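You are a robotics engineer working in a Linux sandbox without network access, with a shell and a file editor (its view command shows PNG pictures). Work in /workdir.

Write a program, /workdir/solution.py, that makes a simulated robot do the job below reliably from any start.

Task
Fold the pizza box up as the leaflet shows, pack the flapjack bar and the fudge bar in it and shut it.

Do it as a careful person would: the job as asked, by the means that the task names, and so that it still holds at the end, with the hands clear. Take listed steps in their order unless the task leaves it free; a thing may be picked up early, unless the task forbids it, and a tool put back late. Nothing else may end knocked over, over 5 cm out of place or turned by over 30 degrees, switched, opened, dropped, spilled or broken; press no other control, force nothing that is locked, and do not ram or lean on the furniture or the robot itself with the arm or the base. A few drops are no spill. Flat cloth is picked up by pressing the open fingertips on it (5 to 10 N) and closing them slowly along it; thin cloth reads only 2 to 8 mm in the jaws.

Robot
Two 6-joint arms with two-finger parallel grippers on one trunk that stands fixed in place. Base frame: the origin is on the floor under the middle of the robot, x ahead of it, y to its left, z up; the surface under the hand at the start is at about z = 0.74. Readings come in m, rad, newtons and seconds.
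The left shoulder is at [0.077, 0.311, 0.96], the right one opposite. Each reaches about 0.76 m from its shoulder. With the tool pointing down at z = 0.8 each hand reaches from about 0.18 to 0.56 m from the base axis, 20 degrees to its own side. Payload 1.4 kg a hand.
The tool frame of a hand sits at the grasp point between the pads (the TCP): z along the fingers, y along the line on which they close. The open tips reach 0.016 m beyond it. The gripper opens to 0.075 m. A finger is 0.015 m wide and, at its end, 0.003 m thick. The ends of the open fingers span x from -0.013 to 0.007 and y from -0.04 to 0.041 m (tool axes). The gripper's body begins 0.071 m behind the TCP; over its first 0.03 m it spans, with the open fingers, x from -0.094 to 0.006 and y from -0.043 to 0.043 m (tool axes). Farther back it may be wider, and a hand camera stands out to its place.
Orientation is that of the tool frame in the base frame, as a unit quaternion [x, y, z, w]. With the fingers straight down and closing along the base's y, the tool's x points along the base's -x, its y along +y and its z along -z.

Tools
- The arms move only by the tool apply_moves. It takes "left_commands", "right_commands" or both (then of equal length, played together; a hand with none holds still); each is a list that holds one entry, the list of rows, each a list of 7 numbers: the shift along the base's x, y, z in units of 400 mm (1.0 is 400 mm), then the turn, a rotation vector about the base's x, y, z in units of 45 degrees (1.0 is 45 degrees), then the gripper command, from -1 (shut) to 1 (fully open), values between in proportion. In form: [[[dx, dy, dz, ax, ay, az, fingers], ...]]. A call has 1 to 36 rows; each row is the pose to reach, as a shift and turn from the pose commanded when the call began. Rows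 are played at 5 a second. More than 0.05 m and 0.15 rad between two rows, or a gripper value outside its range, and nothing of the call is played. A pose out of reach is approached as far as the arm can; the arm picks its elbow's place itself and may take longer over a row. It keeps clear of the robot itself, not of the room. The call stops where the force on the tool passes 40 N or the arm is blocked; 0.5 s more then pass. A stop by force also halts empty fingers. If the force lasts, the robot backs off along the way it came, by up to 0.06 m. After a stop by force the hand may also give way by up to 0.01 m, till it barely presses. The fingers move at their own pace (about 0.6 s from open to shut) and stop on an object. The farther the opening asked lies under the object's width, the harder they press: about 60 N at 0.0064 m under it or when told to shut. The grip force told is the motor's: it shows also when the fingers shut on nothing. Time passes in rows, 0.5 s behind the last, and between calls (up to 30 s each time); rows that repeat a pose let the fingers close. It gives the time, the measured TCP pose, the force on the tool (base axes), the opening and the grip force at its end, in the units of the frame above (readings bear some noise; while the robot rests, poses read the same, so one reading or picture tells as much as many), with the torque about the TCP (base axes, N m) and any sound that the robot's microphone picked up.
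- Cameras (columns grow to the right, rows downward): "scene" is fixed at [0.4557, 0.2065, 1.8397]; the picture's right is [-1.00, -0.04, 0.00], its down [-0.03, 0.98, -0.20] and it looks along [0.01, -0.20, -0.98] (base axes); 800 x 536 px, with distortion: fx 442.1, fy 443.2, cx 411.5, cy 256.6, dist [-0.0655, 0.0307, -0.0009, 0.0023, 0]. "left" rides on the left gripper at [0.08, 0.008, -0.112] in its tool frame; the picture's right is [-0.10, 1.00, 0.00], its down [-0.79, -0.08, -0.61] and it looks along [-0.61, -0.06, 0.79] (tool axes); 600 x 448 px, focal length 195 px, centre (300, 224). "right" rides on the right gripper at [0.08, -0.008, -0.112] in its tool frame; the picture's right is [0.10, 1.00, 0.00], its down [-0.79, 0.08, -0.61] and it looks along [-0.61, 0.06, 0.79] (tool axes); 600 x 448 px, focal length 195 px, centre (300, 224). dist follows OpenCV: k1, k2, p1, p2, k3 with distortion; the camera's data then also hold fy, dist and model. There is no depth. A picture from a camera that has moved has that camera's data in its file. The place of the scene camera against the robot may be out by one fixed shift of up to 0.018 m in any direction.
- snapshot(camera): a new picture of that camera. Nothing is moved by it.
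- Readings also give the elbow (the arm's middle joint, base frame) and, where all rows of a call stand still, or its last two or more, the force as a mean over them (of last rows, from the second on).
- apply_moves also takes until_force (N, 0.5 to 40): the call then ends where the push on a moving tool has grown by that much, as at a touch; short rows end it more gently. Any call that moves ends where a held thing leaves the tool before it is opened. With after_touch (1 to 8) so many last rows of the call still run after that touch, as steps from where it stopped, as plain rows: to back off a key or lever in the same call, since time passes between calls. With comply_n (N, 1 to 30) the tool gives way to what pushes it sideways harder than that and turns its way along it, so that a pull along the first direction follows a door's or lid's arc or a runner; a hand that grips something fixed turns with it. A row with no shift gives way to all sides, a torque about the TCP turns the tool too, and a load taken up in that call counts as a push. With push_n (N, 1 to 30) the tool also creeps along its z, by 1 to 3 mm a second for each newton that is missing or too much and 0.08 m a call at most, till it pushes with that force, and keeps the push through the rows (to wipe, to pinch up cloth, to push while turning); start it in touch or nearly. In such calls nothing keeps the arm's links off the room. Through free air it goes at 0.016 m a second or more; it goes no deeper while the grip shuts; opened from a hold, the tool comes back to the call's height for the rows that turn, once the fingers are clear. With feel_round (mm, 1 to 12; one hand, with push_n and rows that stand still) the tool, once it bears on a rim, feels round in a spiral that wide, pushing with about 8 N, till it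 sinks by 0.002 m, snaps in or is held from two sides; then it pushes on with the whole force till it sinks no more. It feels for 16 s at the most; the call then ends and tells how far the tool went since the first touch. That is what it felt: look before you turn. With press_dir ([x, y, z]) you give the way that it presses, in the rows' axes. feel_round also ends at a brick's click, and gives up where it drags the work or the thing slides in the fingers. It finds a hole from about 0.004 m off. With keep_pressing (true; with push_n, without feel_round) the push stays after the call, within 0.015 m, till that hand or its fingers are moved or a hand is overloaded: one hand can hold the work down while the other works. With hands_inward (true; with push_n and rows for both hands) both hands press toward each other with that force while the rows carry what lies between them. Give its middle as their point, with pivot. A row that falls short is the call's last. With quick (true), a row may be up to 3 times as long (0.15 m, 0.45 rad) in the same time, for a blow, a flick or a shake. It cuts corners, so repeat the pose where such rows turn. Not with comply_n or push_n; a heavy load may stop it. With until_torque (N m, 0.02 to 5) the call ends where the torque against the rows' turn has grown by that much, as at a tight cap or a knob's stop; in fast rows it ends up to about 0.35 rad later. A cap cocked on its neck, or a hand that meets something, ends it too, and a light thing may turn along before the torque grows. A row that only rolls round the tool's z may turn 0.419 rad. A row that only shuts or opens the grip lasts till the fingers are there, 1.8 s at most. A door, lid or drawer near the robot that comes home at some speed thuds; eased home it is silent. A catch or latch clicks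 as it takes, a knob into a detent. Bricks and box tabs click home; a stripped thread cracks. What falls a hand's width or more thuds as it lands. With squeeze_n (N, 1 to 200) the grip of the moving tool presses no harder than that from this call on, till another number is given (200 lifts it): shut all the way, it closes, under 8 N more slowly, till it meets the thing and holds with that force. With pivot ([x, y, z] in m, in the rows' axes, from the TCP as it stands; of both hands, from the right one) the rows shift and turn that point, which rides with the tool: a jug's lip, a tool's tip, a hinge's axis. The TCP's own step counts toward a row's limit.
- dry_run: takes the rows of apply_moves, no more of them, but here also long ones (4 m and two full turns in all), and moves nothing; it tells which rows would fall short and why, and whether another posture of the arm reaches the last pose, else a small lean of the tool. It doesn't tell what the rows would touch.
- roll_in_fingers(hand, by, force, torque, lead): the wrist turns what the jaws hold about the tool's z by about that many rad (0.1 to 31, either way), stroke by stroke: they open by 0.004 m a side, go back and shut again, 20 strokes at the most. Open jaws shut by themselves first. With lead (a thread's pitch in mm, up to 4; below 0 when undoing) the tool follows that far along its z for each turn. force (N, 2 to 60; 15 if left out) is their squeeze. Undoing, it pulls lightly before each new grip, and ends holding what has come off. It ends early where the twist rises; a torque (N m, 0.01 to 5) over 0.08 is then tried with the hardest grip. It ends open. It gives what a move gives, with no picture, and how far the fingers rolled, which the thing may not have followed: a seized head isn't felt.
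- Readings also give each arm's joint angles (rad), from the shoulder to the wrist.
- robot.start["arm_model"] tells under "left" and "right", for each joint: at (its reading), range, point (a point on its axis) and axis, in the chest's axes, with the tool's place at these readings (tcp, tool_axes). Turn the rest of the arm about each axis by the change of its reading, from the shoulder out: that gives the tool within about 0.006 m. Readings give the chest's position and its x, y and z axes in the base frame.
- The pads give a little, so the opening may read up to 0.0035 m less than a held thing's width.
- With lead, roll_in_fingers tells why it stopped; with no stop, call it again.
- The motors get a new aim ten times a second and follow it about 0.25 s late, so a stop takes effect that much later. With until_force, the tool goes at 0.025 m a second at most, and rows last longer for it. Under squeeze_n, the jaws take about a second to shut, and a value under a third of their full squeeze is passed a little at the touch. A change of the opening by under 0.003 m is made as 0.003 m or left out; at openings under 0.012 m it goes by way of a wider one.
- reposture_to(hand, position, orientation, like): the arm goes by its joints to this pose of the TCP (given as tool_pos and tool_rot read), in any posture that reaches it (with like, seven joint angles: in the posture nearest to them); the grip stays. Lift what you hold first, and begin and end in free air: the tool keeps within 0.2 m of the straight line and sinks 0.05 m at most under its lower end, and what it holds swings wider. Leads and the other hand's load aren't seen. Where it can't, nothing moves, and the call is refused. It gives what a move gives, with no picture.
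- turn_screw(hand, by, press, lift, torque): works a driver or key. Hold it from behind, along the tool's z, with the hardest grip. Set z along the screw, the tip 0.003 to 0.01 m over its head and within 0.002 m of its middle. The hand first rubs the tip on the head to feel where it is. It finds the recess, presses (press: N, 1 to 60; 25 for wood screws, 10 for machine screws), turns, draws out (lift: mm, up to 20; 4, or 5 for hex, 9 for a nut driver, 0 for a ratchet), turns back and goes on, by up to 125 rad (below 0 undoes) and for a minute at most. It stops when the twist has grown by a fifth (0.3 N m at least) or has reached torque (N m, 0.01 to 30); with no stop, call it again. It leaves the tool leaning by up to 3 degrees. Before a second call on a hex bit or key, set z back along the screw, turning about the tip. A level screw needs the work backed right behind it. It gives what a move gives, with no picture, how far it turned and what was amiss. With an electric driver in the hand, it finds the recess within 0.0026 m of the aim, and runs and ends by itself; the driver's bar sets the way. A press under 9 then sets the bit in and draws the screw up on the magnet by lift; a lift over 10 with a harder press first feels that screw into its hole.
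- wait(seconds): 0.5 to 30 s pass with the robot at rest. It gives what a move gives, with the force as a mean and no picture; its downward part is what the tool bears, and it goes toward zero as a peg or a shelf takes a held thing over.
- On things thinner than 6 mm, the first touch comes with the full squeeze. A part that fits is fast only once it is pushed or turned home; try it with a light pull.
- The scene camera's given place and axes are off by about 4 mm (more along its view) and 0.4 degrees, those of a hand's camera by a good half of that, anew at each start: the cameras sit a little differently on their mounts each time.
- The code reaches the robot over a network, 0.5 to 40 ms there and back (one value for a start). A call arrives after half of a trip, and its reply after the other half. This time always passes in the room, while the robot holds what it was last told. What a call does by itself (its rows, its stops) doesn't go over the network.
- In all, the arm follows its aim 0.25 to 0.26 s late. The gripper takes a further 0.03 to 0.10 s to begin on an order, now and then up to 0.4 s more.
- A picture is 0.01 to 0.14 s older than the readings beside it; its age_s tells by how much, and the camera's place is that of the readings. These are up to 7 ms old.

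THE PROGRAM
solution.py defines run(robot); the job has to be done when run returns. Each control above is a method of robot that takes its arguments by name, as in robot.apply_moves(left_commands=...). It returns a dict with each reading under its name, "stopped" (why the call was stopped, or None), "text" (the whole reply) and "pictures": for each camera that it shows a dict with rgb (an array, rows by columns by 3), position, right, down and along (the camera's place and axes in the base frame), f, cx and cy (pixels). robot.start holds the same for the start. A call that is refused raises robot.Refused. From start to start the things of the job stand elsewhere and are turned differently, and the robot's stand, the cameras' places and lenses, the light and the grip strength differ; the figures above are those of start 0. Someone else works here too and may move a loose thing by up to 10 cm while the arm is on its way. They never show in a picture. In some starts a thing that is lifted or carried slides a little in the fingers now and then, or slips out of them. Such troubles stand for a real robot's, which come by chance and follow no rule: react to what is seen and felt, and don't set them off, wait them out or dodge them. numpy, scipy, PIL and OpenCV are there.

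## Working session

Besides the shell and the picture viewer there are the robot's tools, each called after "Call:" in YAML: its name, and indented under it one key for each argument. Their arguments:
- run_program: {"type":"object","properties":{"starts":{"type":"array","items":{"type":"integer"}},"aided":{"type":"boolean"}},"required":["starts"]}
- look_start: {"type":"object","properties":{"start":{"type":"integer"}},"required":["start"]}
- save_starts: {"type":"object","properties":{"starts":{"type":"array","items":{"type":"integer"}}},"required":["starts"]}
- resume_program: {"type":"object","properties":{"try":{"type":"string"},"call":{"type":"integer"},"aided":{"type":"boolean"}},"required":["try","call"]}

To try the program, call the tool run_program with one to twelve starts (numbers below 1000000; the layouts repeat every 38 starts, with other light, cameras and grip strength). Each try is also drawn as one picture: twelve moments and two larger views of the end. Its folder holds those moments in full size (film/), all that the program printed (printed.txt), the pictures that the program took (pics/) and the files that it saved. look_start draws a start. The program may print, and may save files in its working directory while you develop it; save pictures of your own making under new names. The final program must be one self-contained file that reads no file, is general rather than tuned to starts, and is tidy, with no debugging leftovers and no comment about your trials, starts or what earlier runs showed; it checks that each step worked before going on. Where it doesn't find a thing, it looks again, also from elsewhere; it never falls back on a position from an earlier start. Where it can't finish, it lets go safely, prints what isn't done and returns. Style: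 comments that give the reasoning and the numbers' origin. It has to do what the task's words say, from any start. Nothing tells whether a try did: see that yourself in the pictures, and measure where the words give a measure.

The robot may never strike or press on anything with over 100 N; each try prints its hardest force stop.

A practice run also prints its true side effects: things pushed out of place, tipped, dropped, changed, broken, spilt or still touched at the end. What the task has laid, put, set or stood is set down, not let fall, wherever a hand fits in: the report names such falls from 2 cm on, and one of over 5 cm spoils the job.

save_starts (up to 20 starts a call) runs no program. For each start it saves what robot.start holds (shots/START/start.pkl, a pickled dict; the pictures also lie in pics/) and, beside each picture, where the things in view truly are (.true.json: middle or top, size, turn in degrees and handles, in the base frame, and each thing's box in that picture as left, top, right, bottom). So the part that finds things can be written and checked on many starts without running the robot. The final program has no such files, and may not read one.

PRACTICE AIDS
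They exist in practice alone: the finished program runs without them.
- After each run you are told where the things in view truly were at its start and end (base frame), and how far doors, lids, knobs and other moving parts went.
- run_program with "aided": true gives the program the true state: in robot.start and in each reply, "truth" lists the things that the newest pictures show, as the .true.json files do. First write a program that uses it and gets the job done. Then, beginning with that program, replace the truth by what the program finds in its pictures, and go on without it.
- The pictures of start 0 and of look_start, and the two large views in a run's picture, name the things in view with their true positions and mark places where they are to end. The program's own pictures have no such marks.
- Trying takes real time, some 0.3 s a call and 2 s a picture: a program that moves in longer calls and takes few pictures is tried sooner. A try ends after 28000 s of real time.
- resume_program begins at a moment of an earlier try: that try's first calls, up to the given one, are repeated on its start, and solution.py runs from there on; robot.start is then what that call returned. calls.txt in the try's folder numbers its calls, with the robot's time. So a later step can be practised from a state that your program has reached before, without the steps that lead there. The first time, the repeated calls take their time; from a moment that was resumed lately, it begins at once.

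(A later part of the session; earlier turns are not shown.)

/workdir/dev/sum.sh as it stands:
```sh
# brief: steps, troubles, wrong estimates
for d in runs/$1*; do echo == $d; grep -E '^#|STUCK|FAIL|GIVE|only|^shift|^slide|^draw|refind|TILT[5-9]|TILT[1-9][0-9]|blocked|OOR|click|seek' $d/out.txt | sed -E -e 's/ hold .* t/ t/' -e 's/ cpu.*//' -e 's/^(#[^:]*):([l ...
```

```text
truly, at the start (base frame, m): pizza box middle [0.483, -0.13, 0.741], turned 142.0 degrees; flapjack bar middle [0.45, 0.16, 0.748], turned -120.0 degrees; pizza box inside top [0.482, -0.131, 0.743], turned 142.0 degrees; fudge bar middle [0.621, 0.15, 0.748], turned 104.0 degrees; pizza box right back ear middle [0.322, -0.153, 0.741], turned to 0.0 degrees (shut 90.0, open 0.0); pizza box back wall middle [0.41, -0.223, 0.741], turned to -0.0 degrees (shut 90.0, open 0.0); pizza box right side middle [0.394, -0.06, 0.741], turned to 0.0 degrees (shut 90.0, open 0.0); pizza box right lid wing middle [0.257, -0.251, 0.741], turned to 0.0 degrees (shut 90.0, open 0.0); pizza box lid middle [0.341, -0.312, 0.741], turned to 0.0 degrees (shut 90.0, open 0.0); pizza box left back ear middle [0.5, -0.292, 0.741], turned to 0.0 degrees (shut 90.0, open 0.0); pizza box left lid wing middle [0.419, -0.378, 0.741], turned to 0.0 degrees (shut 90.0, open 0.0); pizza box left side middle [0.572, -0.2, 0.741], turned to -0.0 degrees (shut 90.0, open 0.0); pizza box right front ear middle [0.467, 0.032, 0.741], turned to -0.0 degrees (shut 90.0, open 0.0); pizza box front wall middle [0.556, -0.037, 0.741], turned to -0.0 degrees (shut 90.0, open 0.0); pizza box lid flap middle [0.274, -0.397, 0.741], turned to 0.0 degrees (shut 90.0, open 0.0); pizza box wall top middle [0.575, -0.013, 0.741], turned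 to -0.0 degrees (shut 90.0, open 0.0)
truly, at the end (base frame, m): pizza box middle [0.481, 0.074, 0.741], turned 179.0 degrees; flapjack bar middle [0.482, 0.038, 0.751], turned -4.0 degrees; pizza box inside top [0.481, 0.072, 0.743], turned 179.0 degrees; fudge bar middle [0.498, 0.124, 0.751], turned -178.0 degrees; pizza box lid flap middle [0.475, -0.238, 0.837], turned to 52.5 degrees (shut 90.0, open 0.0); pizza box right lid wing middle [0.395, -0.144, 0.809], turned to 89.9 degrees (shut 90.0, open 0.0); pizza box wall top middle [0.483, 0.162, 0.795], turned to 81.0 degrees (shut 90.0, open 0.0); pizza box lid middle [0.477, -0.149, 0.788], turned to -1.5 degrees (shut 90.0, open 0.0); pizza box front wall middle [0.483, 0.166, 0.768], turned to 89.5 degrees (shut 90.0, open 0.0); pizza box inner wall middle [0.483, 0.158, 0.769], turned to 98.2 degrees (shut 90.0, open 0.0); pizza box right side middle [0.394, 0.075, 0.768], turned to 88.8 degrees (shut 90.0, open 0.0); pizza box left lid wing middle [0.56, -0.148, 0.809], turned to 88.6 degrees (shut 90.0, open 0.0)
truly, parts that move: pizza box right back ear turns from 90 (shut) to 0 (open) degrees: 0 at the start, -12.7 to 166.7 on the way, 88.7 at the end; pizza box back wall turns from 90 (shut) to 0 (open) degrees: -0 at the start, -1.2 to 87.1 on the way, 20.4 at the end; pizza box right side turns from 90 (shut) to 0 (open) degrees: 0 at the start, 0 to 140.8 on the way, 88.8 at the end; pizza box right lid wing turns from 90 (shut) to 0 (open) degrees: 0 at the start, 0 to 161.9 on the way, 89.9 at the end; pizza box lid turns from 90 (shut) to 0 (open) degrees: 0 at the start, -6.6 to 10.5 on the way, -1.5 at the end; pizza box left back ear turns from 90 (shut) to 0 (open) degrees: 0 at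 the start, -12.4 to 159 on the way, 92.3 at the end; pizza box left lid wing turns from 90 (shut) to 0 (open) degrees: 0 at the start, 0 to 150 on the way, 88.6 at the end; pizza box left side turns from 90 (shut) to 0 (open) degrees: -0 at the start, -0 to 140.7 on the way, 88.8 at the end
Not done: "pack the fudge" and the steps after it.

start 120: the program ran to its end; ended at 1460 s after 642 calls; force stops 4, the hardest at 45 N; side effects: none; picture: runs/111_start120/film.png
truly, at the start (base frame, m): pizza box middle [0.507, -0.208, 0.741], turned -151.0 degrees; flapjack bar middle [0.42, 0.098, 0.748], turned 2.0 degrees; pizza box inside top [0.508, -0.21, 0.743], turned -151.0 degrees; fudge bar middle [0.494, 0.229, 0.748], turned -23.0 degrees; pizza box right back ear middle [0.465, -0.366, 0.741], turned to 0.0 degrees (shut 90.0, open 0.0); pizza box right side middle [0.408, -0.263, 0.741], turned to 0.0 degrees (shut 90.0, open 0.0); pizza box right lid wing middle [0.531, -0.463, 0.741], turned to 0.0 degrees (shut 90.0, open 0.0); pizza box right front ear middle [0.351, -0.16, 0.741], turned to -0.0 degrees (shut 90.0, open 0.0); pizza box back wall middle [0.565, -0.312, 0.741], turned to -0.0 degrees (shut 90.0, open 0.0)
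truly, at the end (base frame, m): pizza box middle [0.457, -0.031, 0.741], turned 179.0 degrees; flapjack bar middle [0.457, -0.07, 0.751], turned -3.0 degrees; fudge bar middle [0.465, -0.001, 0.751], turned 1.0 degrees; pizza box right back ear middle [0.398, -0.115, 0.768], turned to 94.3 degrees (shut 90.0, open 0.0); pizza box back wall middle [0.455, -0.123, 0.768], turned to 89.4 degrees (shut 90.0, open 0.0); pizza box wall top middle [0.459, 0.058, 0.795], turned to 78.8 degrees (shut 90.0, open 0.0); pizza box right lid wing middle [0.375, -0.032, 0.77], turned to 89.3 degrees (shut 90.0, open 0.0); pizza box right side middle [0.371, -0.029, 0.768], turned to 89.7 degrees (shut 90.0, open 0.0); pizza box front wall middle [0.459, 0.061, 0.768], turned to 89.6 degrees (shut 90.0, open 0.0); pizza box inner wall middle [0.459, 0.054, 0.77], turned to 100.3 degrees (shut 90.0, open 0.0); pizza box lid middle [0.457, -0.036, 0.791], turned to 92.8 degrees (shut 90.0, open 0.0); pizza box lid flap middle [0.459, 0.05, 0.766], turned to 87.3 degrees (shut 90.0, open 0.0)
truly, parts that move: pizza box right back ear turns from 90 (shut) to 0 (open) degrees: 0 at the start, -32.1 to 162.2 on the way, 94.3 at the end; pizza box right side turns from 90 (shut) to 0 (open) degrees: 0 at the start, 0 to 148.5 on the way, 89.7 at the end; pizza box right lid wing turns from 90 (shut) to 0 (open) degrees: 0 at the start, 0 to 157 on the way, 89.3 at the end; pizza box right front ear turns from 90 (shut) to 0 (open) degrees: -0 at the start, -32.2 to 149.8 on the way, 89.6 at the end; pizza box back wall turns from 90 (shut) to 0 (open) degrees: -0 at the start, -0.4 to 90.7 on the way, 89.4 at the end; pizza box front wall turns from 90 (shut) to 0 (open) degrees: -0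 at the start, -0.1 to 91.9 on the way, 89.6 at the end; pizza box wall top turns from 90 (shut) to 0 (open) degrees: -0 at the start, -0 to 80.3 on the way, 78.8 at the end; pizza box lid turns from 90 (shut) to 0 (open) degrees: 0 at the start, -8.6 to 92.8 on the way, 92.8 at the end
The box is folded, packed and shut.

start 122: the program ran to its end; ended at 1495 s after 620 calls; force stops 0; side effects: none; picture: runs/111_start122/film.png
truly, at the start (base frame, m): pizza box middle [0.397, -0.204, 0.741], turned 140.0 degrees; flapjack bar middle [0.618, -0.024, 0.748], turned 30.0 degrees; pizza box inside top [0.396, -0.205, 0.743], turned 140.0 degrees; fudge bar middle [0.673, 0.123, 0.748], turned -129.0 degrees; pizza box back wall middle [0.321, -0.294, 0.741], turned to -0.0 degrees (shut 90.0, open 0.0); pizza box right back ear middle [0.235, -0.22, 0.741], turned to 0.0 degrees (shut 90.0, open 0.0); pizza box right side middle [0.311, -0.131, 0.741], turned to 0.0 degrees (shut 90.0, open 0.0); pizza box lid middle [0.248, -0.38, 0.741], turned to 0.0 degrees (shut 90.0, open 0.0); pizza box left back ear middle [0.407, -0.366, 0.741], turned to 0.0 degrees (shut 90.0, open 0.0); pizza box right lid wing middle [0.167, -0.316, 0.741], turned to 0.0 degrees (shut 90.0, open 0.0); pizza box left side middle [0.484, -0.277, 0.741], turned to 0.0 degrees (shut 90.0, open 0.0); pizza box left lid wing middle [0.324, -0.449, 0.741], turned to 0.0 degrees (shut 90.0, open 0.0); pizza box front wall middle [0.474, -0.114, 0.741], turned to -0.0 degrees (shut 90.0, open 0.0); pizza box right front ear middle [0.387, -0.041, 0.741], turned to -0.0 degrees (shut 90.0, open 0.0); pizza box wall top middle [0.493, -0.091, 0.741], turned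 to -0.0 degrees (shut 90.0, open 0.0); pizza box lid flap middle [0.178, -0.463, 0.741], turned to 0.0 degrees (shut 90.0, open 0.0)
truly, at the end (base frame, m): pizza box middle [0.457, -0.018, 0.741], turned 179.0 degrees; flapjack bar middle [0.421, -0.017, 0.751], turned 91.0 degrees; pizza box inside top [0.457, -0.02, 0.743], turned 179.0 degrees; fudge bar middle [0.491, -0.021, 0.751], turned 90.0 degrees; leaflet middle [0.538, -0.521, 0.873], turned -145.0 degrees; pizza box right back ear middle [0.398, -0.105, 0.768], turned to 90.7 degrees (shut 90.0, open 0.0); pizza box back wall middle [0.456, -0.11, 0.768], turned to 88.5 degrees (shut 90.0, open 0.0); pizza box wall top middle [0.458, 0.07, 0.795], turned to 86.0 degrees (shut 90.0, open 0.0); pizza box front wall middle [0.458, 0.074, 0.768], turned to 89.5 degrees (shut 90.0, open 0.0); pizza box inner wall middle [0.458, 0.067, 0.769], turned to 93.2 degrees (shut 90.0, open 0.0); pizza box right lid wing middle [0.374, -0.021, 0.77], turned to 88.6 degrees (shut 90.0, open 0.0); pizza box lid flap middle [0.458, 0.062, 0.766], turned to 86.2 degrees (shut 90.0, open 0.0); pizza box right side middle [0.37, -0.017, 0.768], turned to 89.6 degrees (shut 90.0, open 0.0); pizza box lid middle [0.457, -0.025, 0.791], turned to 93.7 degrees (shut 90.0, open 0.0)
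truly, parts that move: pizza box back wall turns from 90 (shut) to 0 (open) degrees: -0 at the start, -0.5 to 90.5 on the way, 88.5 at the end; pizza box right back ear turns from 90 (shut) to 0 (open) degrees: 0 at the start, -5.9 to 163.4 on the way, 90.7 at the end; pizza box right side turns from 90 (shut) to 0 (open) degrees: 0 at the start, 0 to 137.6 on the way, 89.6 at the end; pizza box lid turns from 90 (shut) to 0 (open) degrees: 0 at the start, -4.3 to 93.8 on the way, 93.7 at the end; pizza box left back ear turns from 90 (shut) to 0 (open) degrees: 0 at the start, -15.2 to 163.7 on the way, 90.7 at the end; pizza box right lid wing turns from 90 (shut) to 0 (open) degrees: 0 at the start, 0 to 153.9 on the way, 88.6 at the end; pizza box left side turns from 90 (shut) to 0 (open) degrees: 0 at the start, 0 to 142 on the way, 89.6 at the end; pizza box left lid wing turns from 90 (shut) to 0 (open) degrees: 0 at the start, 0 to 149.3 on the way, 88.7 at the end
The box is folded, packed and shut.

start 123: the program ran to its end; ended at 1454 s after 614 calls; force stops 1, the hardest at 40 N; side effects: none; picture: runs/111_start123/film.png
truly, at the start (base frame, m): pizza box middle [0.403, -0.129, 0.741], turned 116.0 degrees; flapjack bar middle [0.57, 0.179, 0.748], turned 94.0 degrees; pizza box inside top [0.401, -0.129, 0.743], turned 116.0 degrees; fudge bar middle [0.67, 0.077, 0.748], turned 99.0 degrees; pizza box back wall middle [0.296, -0.181, 0.741], turned to -0.0 degrees (shut 90.0, open 0.0); pizza box right back ear middle [0.247, -0.079, 0.741], turned to 0.0 degrees (shut 90.0, open 0.0); pizza box right side middle [0.352, -0.027, 0.741], turned to 0.0 degrees (shut 90.0, open 0.0); pizza box lid middle [0.195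, -0.231, 0.741], turned to 0.0 degrees (shut 90.0, open 0.0); pizza box right lid wing middle [0.147, -0.14, 0.741], turned to 0.0 degrees (shut 90.0, open 0.0); pizza box left back ear middle [0.347, -0.282, 0.741], turned to 0.0 degrees (shut 90.0, open 0.0); pizza box left side middle [0.453, -0.23, 0.741], turned to 0.0 degrees (shut 90.0, open 0.0); pizza box left lid wing middle [0.238, -0.325, 0.741], turned to 0.0 degrees (shut 90.0, open 0.0); pizza box front wall middle [0.509, -0.076, 0.741], turned to -0.0 degrees (shut 90.0, open 0.0); pizza box right front ear middle [0.458, 0.025, 0.741], turned to -0.0 degrees (shut 90.0, open 0.0); pizza box wall top middle [0.535, -0.063, 0.741], turned to -0.0 degrees (shut 90.0, open 0.0); pizza box left front ear middle [0.558, -0.178, 0.741], turned to -0.0 degrees (shut 90.0, open 0.0)
truly, at the end (base frame, m): pizza box middle [0.436, 0.001, 0.741], turned 180.0 degrees; flapjack bar middle [0.436, -0.037, 0.751], turned 179.0 degrees; pizza box inside top [0.436, -0.001, 0.743], turned 180.0 degrees; fudge bar middle [0.438, 0.033, 0.751], turned 179.0 degrees; pizza box right back ear middle [0.378, -0.087, 0.768], turned to 90.2 degrees (shut 90.0, open 0.0); pizza box wall top middle [0.436, 0.089, 0.795], turned to 82.5 degrees (shut 90.0, open 0.0); pizza box front wall middle [0.436, 0.093, 0.768], turned to 89.5 degrees (shut 90.0, open 0.0); pizza box back wall middle [0.436, -0.092, 0.768], turned to 87.8 degrees (shut 90.0, open 0.0); pizza box inner wall middle [0.436, 0.086, 0.769], turned to 96.6 degrees (shut 90.0, open 0.0); pizza box lid flap middle [0.436, 0.081, 0.768], turned to 86.3 degrees (shut 90.0, open 0.0); pizza box right lid wing middle [0.354, -0.003, 0.772], turned to 90.3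 degrees (shut 90.0, open 0.0); pizza box right side middle [0.349, 0.001, 0.768], turned to 89.6 degrees (shut 90.0, open 0.0)
truly, parts that move: pizza box back wall turns from 90 (shut) to 0 (open) degrees: -0 at the start, -1.3 to 90.5 on the way, 87.8 at the end; pizza box right back ear turns from 90 (shut) to 0 (open) degrees: 0 at the start, -8 to 158.8 on the way, 90.2 at the end; pizza box right side turns from 90 (shut) to 0 (open) degrees: 0 at the start, 0 to 138.5 on the way, 89.6 at the end; pizza box lid turns from 90 (shut) to 0 (open) degrees: 0 at the start, -15.1 to 93.9 on the way, 93.6 at the end; pizza box right lid wing turns from 90 (shut) to 0 (open) degrees: 0 at the start, 0 to 156.2 on the way, 90.3 at the end; pizza box left back ear turns from 90 (shut) to 0 (open) degrees: 0 at the start, -15 to 155.6 on the way, 90 at the end; pizza box left side turns from 90 (shut) to 0 (open) degrees: 0 at the start, 0 to 141.9 on the way, 89.6 at the end; pizza box left lid wing turns from 90 (shut) to 0 (open) degrees: 0 at the start, 0 to 153.5 on the way, 88.6 at the end
The box is folded, packed and shut.

start 124: the program ran to its end; ended at 1320 s after 560 calls; force stops 0; side effects: none; picture: runs/111_start124/film.png
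truly, at the start (base frame, m): pizza box middle [0.351, -0.053, 0.741], turned 160.0 degrees; flapjack bar middle [0.584, 0.187, 0.748], turned -2.0 degrees; pizza box inside top [0.35, -0.055, 0.743], turned 160.0 degrees; fudge bar middle [0.717, 0.048, 0.748], turned -7.0 degrees; pizza box back wall middle [0.311, -0.164, 0.741], turned to -0.0 degrees (shut 90.0, open 0.0); pizza box right back ear middle [0.205, -0.126, 0.741], turned to 0.0 degrees (shut 90.0, open 0.0); pizza box right side middle [0.244, -0.015, 0.741], turned to 0.0 degrees (shut 90.0, open 0.0); pizza box inner wall middle [0.41, 0.114, 0.741], turned to -0.0 degrees (shut 90.0, open 0.0); pizza box right front ear middle [0.283, 0.096, 0.741], turned to -0.0 degrees (shut 90.0, open 0.0); pizza box wall top middle [0.4, 0.087, 0.741], turned to -0.0 degrees (shut 90.0, open 0.0); pizza box left back ear middle [0.418, -0.202, 0.741], turned to 0.0 degrees (shut 90.0, open 0.0); pizza box left side middle [0.457, -0.091, 0.741], turned to 0.0 degrees (shut 90.0, open 0.0); pizza box front wall middle [0.39, 0.058, 0.741], turned to -0.0 degrees (shut 90.0, open 0.0); pizza box lid middle [0.273, -0.271, 0.741], turned to 0.0 degrees (shut 90.0, open 0.0); pizza box right lid wing middle [0.175, -0.24, 0.741], turned to 0.0 degrees (shut 90.0, open 0.0); pizza box left lid wing middle [0.369, -0.309, 0.741], turned to 0.0 degrees (shut 90.0, open 0.0)
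truly, at the end (base frame, m): pizza box middle [0.424, 0.004, 0.741], turned 179.0 degrees; flapjack bar middle [0.423, -0.031, 0.751], turned -1.0 degrees; pizza box inside top [0.424, 0.003, 0.743], turned 179.0 degrees; fudge bar middle [0.426, 0.037, 0.751], turned 0.0 degrees; leaflet middle [0.606, -0.368, 0.873], turned -123.0 degrees; pizza box right back ear middle [0.365, -0.083, 0.768], turned to 89.8 degrees (shut 90.0, open 0.0); pizza box wall top middle [0.426, 0.093, 0.795], turned to 79.0 degrees (shut 90.0, open 0.0); pizza box back wall middle [0.423, -0.088, 0.768], turned to 87.8 degrees (shut 90.0, open 0.0); pizza box front wall middle [0.426, 0.096, 0.768], turned to 89.6 degrees (shut 90.0, open 0.0); pizza box inner wall middle [0.426, 0.089, 0.77], turned to 100.1 degrees (shut 90.0, open 0.0); pizza box lid flap middle [0.426, 0.085, 0.766], turned to 85.4 degrees (shut 90.0, open 0.0); pizza box right side middle [0.338, 0.006, 0.768], turned to 89.6 degrees (shut 90.0, open 0.0); pizza box right lid wing middle [0.342, 0.002, 0.77], turned to 89.8 degrees (shut 90.0, open 0.0); pizza box lid middle [0.424, -0.003, 0.791], turned to 94.4 degrees (shut 90.0, open 0.0)
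truly, parts that move: pizza box back wall turns from 90 (shut) to 0 (open) degrees: -0 at the start, -1.7 to 90.5 on the way, 87.8 at the end; pizza box right back ear turns from 90 (shut) to 0 (open) degrees: 0 at the start, -11.6 to 162.5 on the way, 89.8 at the end; pizza box right side turns from 90 (shut) to 0 (open) degrees: 0 at the start, 0 to 140.3 on the way, 89.6 at the end; pizza box inner wall turns from 90 (shut) to 0 (open) degrees: -0 at the start, -0 to 123.3 on the way, 100.1 at the end; pizza box right front ear turns from 90 (shut) to 0 (open) degrees: -0 at the start, -11.7 to 146.2 on the way, 89.6 at the end; pizza box wall top turns from 90 (shut) to 0 (open) degrees: -0 at the start, -0 to 80.4 on the way, 79 at the end; pizza box left back ear turns from 90 (shut) to 0 (open) degrees: 0 at the start, -9.5 to 161.5 on the way, 89.9 at the end; pizza box left side turns from 90 (shut) to 0 (open) degrees: 0 at the start, 0 to 139.2 on the way, 89.6 at the end
The box is folded, packed and shut.

start 125: the program ran to its end; ended at 1517 s after 606 calls; force stops 0; side effects: none; picture: runs/111_start125/film.png
truly, at the start (base frame, m): pizza box middle [0.389, -0.167, 0.741], turned 130.0 degrees; flapjack bar middle [0.502, 0.139, 0.748], turned -36.0 degrees; pizza box inside top [0.388, -0.168, 0.743], turned 130.0 degrees; fudge bar middle [0.599, 0.002, 0.748], turned -126.0 degrees; pizza box back wall middle [0.298, -0.242, 0.741], turned to -0.0 degrees (shut 90.0, open 0.0); pizza box right side middle [0.317, -0.08, 0.741], turned to 0.0 degrees (shut 90.0, open 0.0); pizza box right back ear middle [0.227, -0.155, 0.741], turned to 0.0 degrees (shut 90.0, open 0.0); pizza box left side middle [0.461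, -0.254, 0.741], turned to 0.0 degrees (shut 90.0, open 0.0); pizza box left back ear middle [0.371, -0.329, 0.741], turned to 0.0 degrees (shut 90.0, open 0.0); pizza box front wall middle [0.481, -0.092, 0.741], turned to -0.0 degrees (shut 90.0, open 0.0); pizza box right front ear middle [0.408, -0.005, 0.741], turned to -0.0 degrees (shut 90.0, open 0.0); pizza box wall top middle [0.504, -0.073, 0.741], turned to -0.0 degrees (shut 90.0, open 0.0); pizza box lid middle [0.211, -0.314, 0.741], turned to 0.0 degrees (shut 90.0, open 0.0); pizza box left front ear middle [0.552, -0.18, 0.741], turned to -0.0 degrees (shut 90.0, open 0.0); pizza box right lid wing middle [0.143, -0.237, 0.741], turned to 0.0 degrees (shut 90.0, open 0.0); pizza box inner wall middle [0.526, -0.054, 0.741], turned to -0.0 degrees (shut 90.0, open 0.0)
truly, at the end (base frame, m): pizza box middle [0.426, 0.022, 0.741], turned 171.0 degrees; flapjack bar middle [0.423, -0.014, 0.751], turned -9.0 degrees; pizza box inside top [0.425, 0.02, 0.743], turned 171.0 degrees; fudge bar middle [0.43, 0.05, 0.751], turned 171.0 degrees; leaflet middle [0.568, -0.394, 0.873], turned -142.0 degrees; pizza box wall top middle [0.439, 0.109, 0.795], turned to 79.5 degrees (shut 90.0, open 0.0); pizza box front wall middle [0.44, 0.113, 0.768], turned to 89.6 degrees (shut 90.0, open 0.0); pizza box inner wall middle [0.439, 0.106, 0.77], turned to 99.6 degrees (shut 90.0, open 0.0); pizza box lid flap middle [0.438, 0.102, 0.766], turned to 86.6 degrees (shut 90.0, open 0.0); pizza box right back ear middle [0.356, -0.055, 0.768], turned to 92.2 degrees (shut 90.0, open 0.0); pizza box back wall middle [0.411, -0.069, 0.768], turned to 88.8 degrees (shut 90.0, open 0.0); pizza box right side middle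 [0.34, 0.035, 0.768], turned to 89.7 degrees (shut 90.0, open 0.0); pizza box right lid wing middle [0.344, 0.031, 0.77], turned to 88.1 degrees (shut 90.0, open 0.0); pizza box lid middle [0.425, 0.016, 0.791], turned to 93.4 degrees (shut 90.0, open 0.0)
truly, parts that move: pizza box back wall turns from 90 (shut) to 0 (open) degrees: -0 at the start, -1.4 to 90.6 on the way, 88.8 at the end; pizza box right side turns from 90 (shut) to 0 (open) degrees: 0 at the start, 0 to 141.6 on the way, 89.7 at the end; pizza box right back ear turns from 90 (shut) to 0 (open) degrees: 0 at the start, -14.3 to 168.2 on the way, 92.2 at the end; pizza box left side turns from 90 (shut) to 0 (open) degrees: 0 at the start, 0 to 142.6 on the way, 89.7 at the end; pizza box left back ear turns from 90 (shut) to 0 (open) degrees: 0 at the start, -17.5 to 165.6 on the way, 92.4 at the end; pizza box front wall turns from 90 (shut) to 0 (open) degrees: -0 at the start, -0.1 to 92.7 on the way, 89.6 at the end; pizza box right front ear turns from 90 (shut) to 0 (open) degrees: -0 at the start, -14.3 to 157 on the way, 89.6 at the end; pizza box wall top turns from 90 (shut) to 0 (open) degrees: -0 at the start, -0 to 81.1 on the way, 79.5 at the end
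The box is folded, packed and shut.

start 126: the program ran to its end; ended at 565 s after 209 calls; force stops 1, the hardest at 40 N; side effects: none; picture: runs/111_start126/film.png
truly, at the start (base frame, m): pizza box middle [0.374, -0.202, 0.741], turned 137.0 degrees; flapjack bar middle [0.54, -0.028, 0.748], turned 136.0 degrees; pizza box inside top [0.373, -0.203, 0.743], turned 137.0 degrees; fudge bar middle [0.672, -0.162, 0.748], turned -21.0 degrees; pizza box back wall middle [0.293, -0.289, 0.741], turned to -0.0 degrees (shut 90.0, open 0.0); pizza box left side middle [0.457, -0.279, 0.741], turned to 0.0 degrees (shut 90.0, open 0.0); pizza box left back ear middle [0.376, -0.365, 0.741], turned to 0.0 degrees (shut 90.0, open 0.0); pizza box right front ear middle [0.371, -0.039, 0.741], turned to -0.0 degrees (shut 90.0, open 0.0); pizza box right side middle [0.291, -0.125, 0.741], turned to 0.0 degrees (shut 90.0, open 0.0); pizza box right back ear middle [0.211, -0.211, 0.741], turned to 0.0 degrees (shut 90.0, open 0.0); pizza box front wall middle [0.455, -0.115, 0.741], turned to -0.0 degrees (shut 90.0, open 0.0); pizza box lid middle [0.216, -0.371, 0.741], turned to 0.0 degrees (shut 90.0, open 0.0); pizza box left front ear middle [0.537, -0.193, 0.741], turned to -0.0 degrees (shut 90.0, open 0.0); pizza box wall top middle [0.475, -0.094, 0.741], turned to -0.0 degrees (shut 90.0, open 0.0); pizza box left lid wing middle [0.289, -0.444, 0.741], turned to 0.0 degrees (shut 90.0, open 0.0); pizza box right lid wing middle [0.139, -0.304, 0.741], turned to 0.0 degrees (shut 90.0, open 0.0)
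truly, at the end (base frame, m): pizza box middle [0.371, -0.208, 0.742], turned 139.0 degrees; flapjack bar middle [0.54, -0.028, 0.748], turned 136.0 degrees; pizza box inside top [0.37, -0.209, 0.743], turned 139.0 degrees; fudge bar middle [0.696, -0.176, 0.748], turned 35.0 degrees; pizza box left back ear middle [0.365, -0.357, 0.768], turned to -7.6 degrees (shut 90.0, open 0.0); pizza box lid middle [0.22, -0.383, 0.741], turned to 0.0 degrees (shut 90.0, open 0.0); pizza box back wall middle [0.294, -0.297, 0.741], turned to -0.0 degrees (shut 90.0, open 0.0); pizza box left lid wing middle [0.296, -0.453, 0.742], turned to 0.0 degrees (shut 90.0, open 0.0); pizza box right back ear middle [0.224, -0.236, 0.768], turned to -7.3 degrees (shut 90.0, open 0.0); pizza box right lid wing middle [0.14, -0.319, 0.742], turned to 0.2 degrees (shut 90.0, open 0.0); pizza box lid flap middle [0.15, -0.466, 0.742], turned to 0.1 degrees (shut 90.0, open 0.0); pizza box left side middle [0.438, -0.265, 0.768], turned to 85.2 degrees (shut 90.0, open 0.0); pizza box right side middle [0.303, -0.15, 0.768], turned to 84.9 degrees (shut 90.0, open 0.0); leaflet middle [0.532, -0.54, 0.873], turned -122.0 degrees; pizza box left front ear middle [0.517, -0.179, 0.768], turned to -7.6 degrees (shut 90.0, open 0.0); pizza box front wall middle [0.448, -0.118, 0.742], turned to 0.2 degrees (shut 90.0, open 0.0)
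truly, parts that move: pizza box back wall turns from 90 (shut) to 0 (open) degrees: -0 at the start, -1.2 to 0.3 on the way, -0 at the end; pizza box left side turns from 90 (shut) to 0 (open) degrees: 0 at the start, 0 to 144.1 on the way, 85.2 at the end; pizza box left back ear turns from 90 (shut) to 0 (open) degrees: 0 at the start, -21.5 to 0.3 on the way, -7.6 at the end; pizza box right front ear turns from 90 (shut) to 0 (open) degrees: -0 at the start, -19.5 to 0.1 on the way, -7.3 at the end; pizza box right side turns from 90 (shut) to 0 (open) degrees: 0 at the start, 0 to 143.3 on the way, 84.9 at the end; pizza box right back ear turns from 90 (shut) to 0 (open) degrees: 0 at the start, -19.5 to 14.7 on the way, -7.3 at the end; pizza box front wall turns from 90 (shut) to 0 (open) degrees: -0 at the start, -0 to 0.3 on the way, 0.2 at the end; pizza box lid turns from 90 (shut) to 0 (open) degrees: 0 at the start, -0.4 to 0.9 on the way, 0 at the end
Not done: "turn bear+" and the steps after it.

start 127: the program ran to its end; ended at 1537 s after 654 calls; force stops 0; side effects: none; picture: runs/111_start127/film.png
truly, at the start (base frame, m): pizza box middle [0.351, -0.205, 0.741], turned 141.0 degrees; flapjack bar middle [0.459, 0.143, 0.748], turned -34.0 degrees; pizza box inside top [0.35, -0.207, 0.743], turned 141.0 degrees; fudge bar middle [0.693, 0.01, 0.748], turned -80.0 degrees; pizza box right side middle [0.263, -0.135, 0.741], turned to 0.0 degrees (shut 90.0, open 0.0); pizza box front wall middle [0.425, -0.113, 0.741], turned to -0.0 degrees (shut 90.0, open 0.0); pizza box left side middle [0.44, -0.276, 0.741], turned to 0.0 degrees (shut 90.0, open 0.0); pizza box back wall middle [0.277, -0.298, 0.741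], turned to -0.0 degrees (shut 90.0, open 0.0); pizza box wall top middle [0.444, -0.09, 0.741], turned to -0.0 degrees (shut 90.0, open 0.0); pizza box right front ear middle [0.337, -0.043, 0.741], turned to -0.0 degrees (shut 90.0, open 0.0); pizza box right back ear middle [0.19, -0.226, 0.741], turned to 0.0 degrees (shut 90.0, open 0.0); pizza box left front ear middle [0.513, -0.184, 0.741], turned to -0.0 degrees (shut 90.0, open 0.0); pizza box inner wall middle [0.462, -0.067, 0.741], turned to -0.0 degrees (shut 90.0, open 0.0); pizza box left back ear middle [0.366, -0.368, 0.741], turned to 0.0 degrees (shut 90.0, open 0.0); leaflet middle [0.517, -0.389, 0.873], turned -132.0 degrees; pizza box lid middle [0.207, -0.386, 0.741], turned to 0.0 degrees (shut 90.0, open 0.0)
truly, at the end (base frame, m): pizza box middle [0.41, 0.058, 0.741], turned 170.0 degrees; flapjack bar middle [0.405, 0.021, 0.751], turned -12.0 degrees; pizza box inside top [0.41, 0.056, 0.743], turned 170.0 degrees; fudge bar middle [0.423, 0.085, 0.751], turned -11.0 degrees; leaflet middle [0.519, -0.391, 0.873], turned -132.0 degrees; pizza box wall top middle [0.425, 0.145, 0.795], turned to 84.3 degrees (shut 90.0, open 0.0); pizza box front wall middle [0.425, 0.148, 0.768], turned to 89.5 degrees (shut 90.0, open 0.0); pizza box inner wall middle [0.424, 0.141, 0.769], turned to 94.9 degrees (shut 90.0, open 0.0); pizza box lid flap middle [0.423, 0.137, 0.767], turned to 85.8 degrees (shut 90.0, open 0.0); pizza box right side middle [0.325, 0.072, 0.768], turned to 89.6 degrees (shut 90.0, open 0.0); pizza box right lid wing middle [0.329, 0.067, 0.771], turned to 90.3 degrees (shut 90.0, open 0.0); pizza box lid middle [0.409, 0.051, 0.792], turned to 94.0 degrees (shut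 90.0, open 0.0); pizza box right back ear middle [0.339, -0.02, 0.768], turned to 90.4 degrees (shut 90.0, open 0.0); pizza box back wall middle [0.395, -0.034, 0.768], turned to 87.8 degrees (shut 90.0, open 0.0)
truly, parts that move: pizza box right side turns from 90 (shut) to 0 (open) degrees: 0 at the start, 0 to 140.2 on the way, 89.6 at the end; pizza box front wall turns from 90 (shut) to 0 (open) degrees: -0 at the start, -0.1 to 93 on the way, 89.5 at the end; pizza box left side turns from 90 (shut) to 0 (open) degrees: 0 at the start, 0 to 141.9 on the way, 89.6 at the end; pizza box back wall turns from 90 (shut) to 0 (open) degrees: -0 at the start, -0.7 to 90.5 on the way, 87.8 at the end; pizza box wall top turns from 90 (shut) to 0 (open) degrees: -0 at the start, -0.2 to 85.8 on the way, 84.3 at the end; pizza box right front ear turns from 90 (shut) to 0 (open) degrees: -0 at the start, -11.6 to 146.8 on the way, 89.6 at the end; pizza box right back ear turns from 90 (shut) to 0 (open) degrees: 0 at the start, -11.5 to 163.1 on the way, 90.4 at the end; pizza box left front ear turns from 90 (shut) to 0 (open) degrees: -0 at the start, -15 to 148.6 on the way, 89.6 at the end
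The box is folded, packed and shut.

start 128: the program ran to its end; ended at 1259 s after 527 calls; force stops 1, the hardest at 40 N; side effects: none; picture: runs/111_start128/film.png
truly, at the start (base frame, m): pizza box middle [0.317, -0.191, 0.741], turned -160.0 degrees; flapjack bar middle [0.477, 0.087, 0.748], turned -7.0 degrees; pizza box inside top [0.317, -0.193, 0.743], turned -160.0 degrees; fudge bar middle [0.516, 0.217, 0.748], turned 120.0 degrees; pizza box back wall middle [0.358, -0.302, 0.741], turned to -0.0 degrees (shut 90.0, open 0.0); pizza box left back ear middle [0.464, -0.262, 0.741], turned to 0.0 degrees (shut 90.0, open 0.0); pizza box left side middle [0.423, -0.152, 0.741], turned to 0.0 degrees (shut 90.0, open 0.0); pizza box right back ear middle [0.252, -0.341, 0.741], turned to 0.0 degrees (shut 90.0, open 0.0); pizza box right side middle [0.211, -0.23, 0.741], turned to 0.0 degrees (shut 90.0, open 0.0); pizza box lid middle [0.397, -0.408, 0.741], turned to 0.0 degrees (shut 90.0, open 0.0); pizza box front wall middle [0.275, -0.08, 0.741], turned to -0.0 degrees (shut 90.0, open 0.0); pizza box left lid wing middle [0.495, -0.375, 0.741], turned to 0.0 degrees (shut 90.0, open 0.0); pizza box right lid wing middle [0.302, -0.447, 0.741], turned to 0.0 degrees (shut 90.0, open 0.0); pizza box left front ear middle [0.382, -0.041, 0.741], turned to -0.0 degrees (shut 90.0, open 0.0); pizza box wall top middle [0.265, -0.052, 0.741], turned to -0.0 degrees (shut 90.0, open 0.0); pizza box right front ear middle [0.17, -0.12, 0.741], turned to -0.0 degrees (shut 90.0, open 0.0)
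truly, at the end (base frame, m): pizza box middle [0.439, 0.028, 0.741], turned -180.0 degrees; flapjack bar middle [0.442, -0.008, 0.751], turned 0.0 degrees; pizza box inside top [0.439, 0.026, 0.743], turned -180.0 degrees; fudge bar middle [0.44, 0.06, 0.751], turned 179.0 degrees; pizza box wall top middle [0.438, 0.116, 0.795], turned to 79.5 degrees (shut 90.0, open 0.0); pizza box front wall middle [0.438, 0.12, 0.768], turned to 89.6 degrees (shut 90.0, open 0.0); pizza box inner wall middle [0.438, 0.113, 0.77], turned to 99.6 degrees (shut 90.0, open 0.0); pizza box lid flap middle [0.438, 0.108, 0.767], turned to 85.8 degrees (shut 90.0, open 0.0); pizza box right back ear middle [0.382, -0.061, 0.768], turned to 89.9 degrees (shut 90.0, open 0.0); pizza box back wall middle [0.439, -0.065, 0.768], turned to 87.8 degrees (shut 90.0, open 0.0); pizza box right side middle [0.352, 0.027, 0.768], turned to 89.6 degrees (shut 90.0, open 0.0); pizza box right lid wing middle [0.357, 0.023, 0.771], turned to 89.6 degrees (shut 90.0, open 0.0); pizza box lid middle [0.439, 0.021, 0.792], turned to 94.1 degrees (shut 90.0, open 0.0)
truly, parts that move: pizza box back wall turns from 90 (shut) to 0 (open) degrees: -0 at the start, -1 to 90.5 on the way, 87.8 at the end; pizza box left back ear turns from 90 (shut) to 0 (open) degrees: 0 at the start, -13.5 to 163.3 on the way, 89.9 at the end; pizza box left side turns from 90 (shut) to 0 (open) degrees: 0 at the start, 0 to 141.2 on the way, 89.6 at the end; pizza box right back ear turns from 90 (shut) to 0 (open) degrees: 0 at the start, -19.7 to 170.7 on the way, 89.9 at the end; pizza box right side turns from 90 (shut) to 0 (open) degrees: 0 at the start, 0 to 143.4 on the way, 89.6 at the end; pizza box lid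 turns from 90 (shut) to 0 (open) degrees: 0 at the start, -3.9 to 94.4 on the way, 94.1 at the end; pizza box front wall turns from 90 (shut) to 0 (open) degrees: -0 at the start, -1 to 92.4 on the way, 89.6 at the end; pizza box left lid wing turns from 90 (shut) to 0 (open) degrees: 0 at the start, 0 to 155.9 on the way, 88.1 at the end
The box is folded, packed and shut.
```

```bash
cd /workdir && sh dev/sum.sh 111_start119 70 | tail -60; echo; sh dev/sum.sh 111_start126 90
```

```text
== runs/111_start119
#clear away the flapjack 0 t45;#clear away the flapjack 0 t82;#clear away the fudge 0 t87;seek fudge 0.28 680,216,84 true 655,192,748,180,0;seek fudge 0.60 652,188,-4 true 655,192,748,180,0;#clear away the fudge 0 t129;#pinch side+ 12r t136;#pinch side- 12r t179;#crease side+ 15l t241;#crease side- 11r t272;turn bear+ only 3 leaflet 64;shift 483,-134,52 -> 410,-110,98;#turn bear+ 9r t358;#turn bear- 11r t398;#turn fear+ 10l t436;#turn fear- 11l t485;#lift inner 10r t513;#true side+ 15r t571;#true side- 14r t596;#true side- 14r t625;#turn fear- 14l t642;#true side- 14r t684;roll the front only -14 leaflet 151;shift 420,-119,96 -> 395,-140,82;#true side+ 15r t753;#roll the front 12l t804;click, click;#lift the flap 13r t875;#fold the back 13r t900;#lay the lid back 14r t944;pinch wing+ only -14 leaflet 217;shift 391,-139,85 -> 515,25,52;#pinch wing+ 12r t980;#pinch wing- 13r t1029;#crease wing+ 14l t1071;#crease wing- 14r t1100;pinch flap only -7 leaflet 122;shift 512,28,56 -> 455,-20,90;#pinch flap 12r t1148;#raise the lid 6r t1169; !! row 5 (left hand): the arm was blocked (hand on something outsid;20x r -246,85,83 e -6,3,0 F -2,-1,-2 w3/10 | back=15 lid=-3 wing+=84 B;40x r -210,91,130 e -7,9,1 F -2,3,-2 w3/10 | back=29 wing+=80 B451,-17;60x r -162,88,163 e -9,6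,4 F -5,5,-1 w3/10 | back=44 lid=-1 B453,-3,81;80x r -99,85,178 e -4,3,7 F -7,5,-2 w3/10 | back=64 B459,5,80 TILT7; back r -189,81,140 e 3,-1,5 F 2,-3,-1 w3/10 | back=38 lid=3 wing+=;#lay the lid back 14r t1214;#crease wing+ 10l t1245;#raise the lid 9r t1281;#pack the flapjack 0 t1324;#pack the fudge 0 t1361;#pack the fudge 0 t1380;shift 465,-11,87 -> 485,25,90;#pack the fudge 0 t1399;#pack the fudge 0 t1408;shift 484,20,89 -> 485,55,82;#pack the fudge 0 t1422;#pack the fudge 0 t1428;shift 482,51,82 -> 485,85,90;#pack the fudge 0 t1442;GIVE UP pack the fudge;
Not done: "pack the fudge" and the steps after it.

== runs/111_start126
#clear away the flapjack 0 t43;2x seek flapjack 0.34 568,-40,42 true 540,-28,748,136,0;seek flapjack 0.31 568,-44,30 true 540,-28,748,136,0;seek flapjack 0.58 528,-40,136 true 540,-28,748,136,0;#clear away the flapjack 0 t73;#clear away the fudge 0 t79;#clear away the fudge 0 t114;#pinch side+ 13r t119;#pinch side- 13r t169;#crease side+ 15l t218;#crease side- 14r t272; v23r FAIL 0.34/43 side-=83 fear-=-1 bear-=-1 ERR side-:89~8;STUCK the box is not as expected;refind 0.63 368,-212,49 {'side-': (np.float64(72.06120509601222), 105), 'fear-': (np.float;#crease side- 14r t352;turn bear+ only -14 leaflet 113;#turn bear+ -14r t393;#crease side+ 10r t461;turn bear+ only -16 leaflet 111;#turn bear+ -16r t501;STUCK there is no room for it;#turn bear+ -16r t530;STUCK there is no room for it;#turn bear+ -16l t530;STUCK there is no room for it;#turn bear+ -16l t530;STUCK there is no room for it;#turn bear+ -16l t530;STUCK there is no room for it;#turn bear+ -16l t530;STUCK there is no room for it;GIVE UP turn bear+;
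Not done: "turn bear+" and the steps after it.
```

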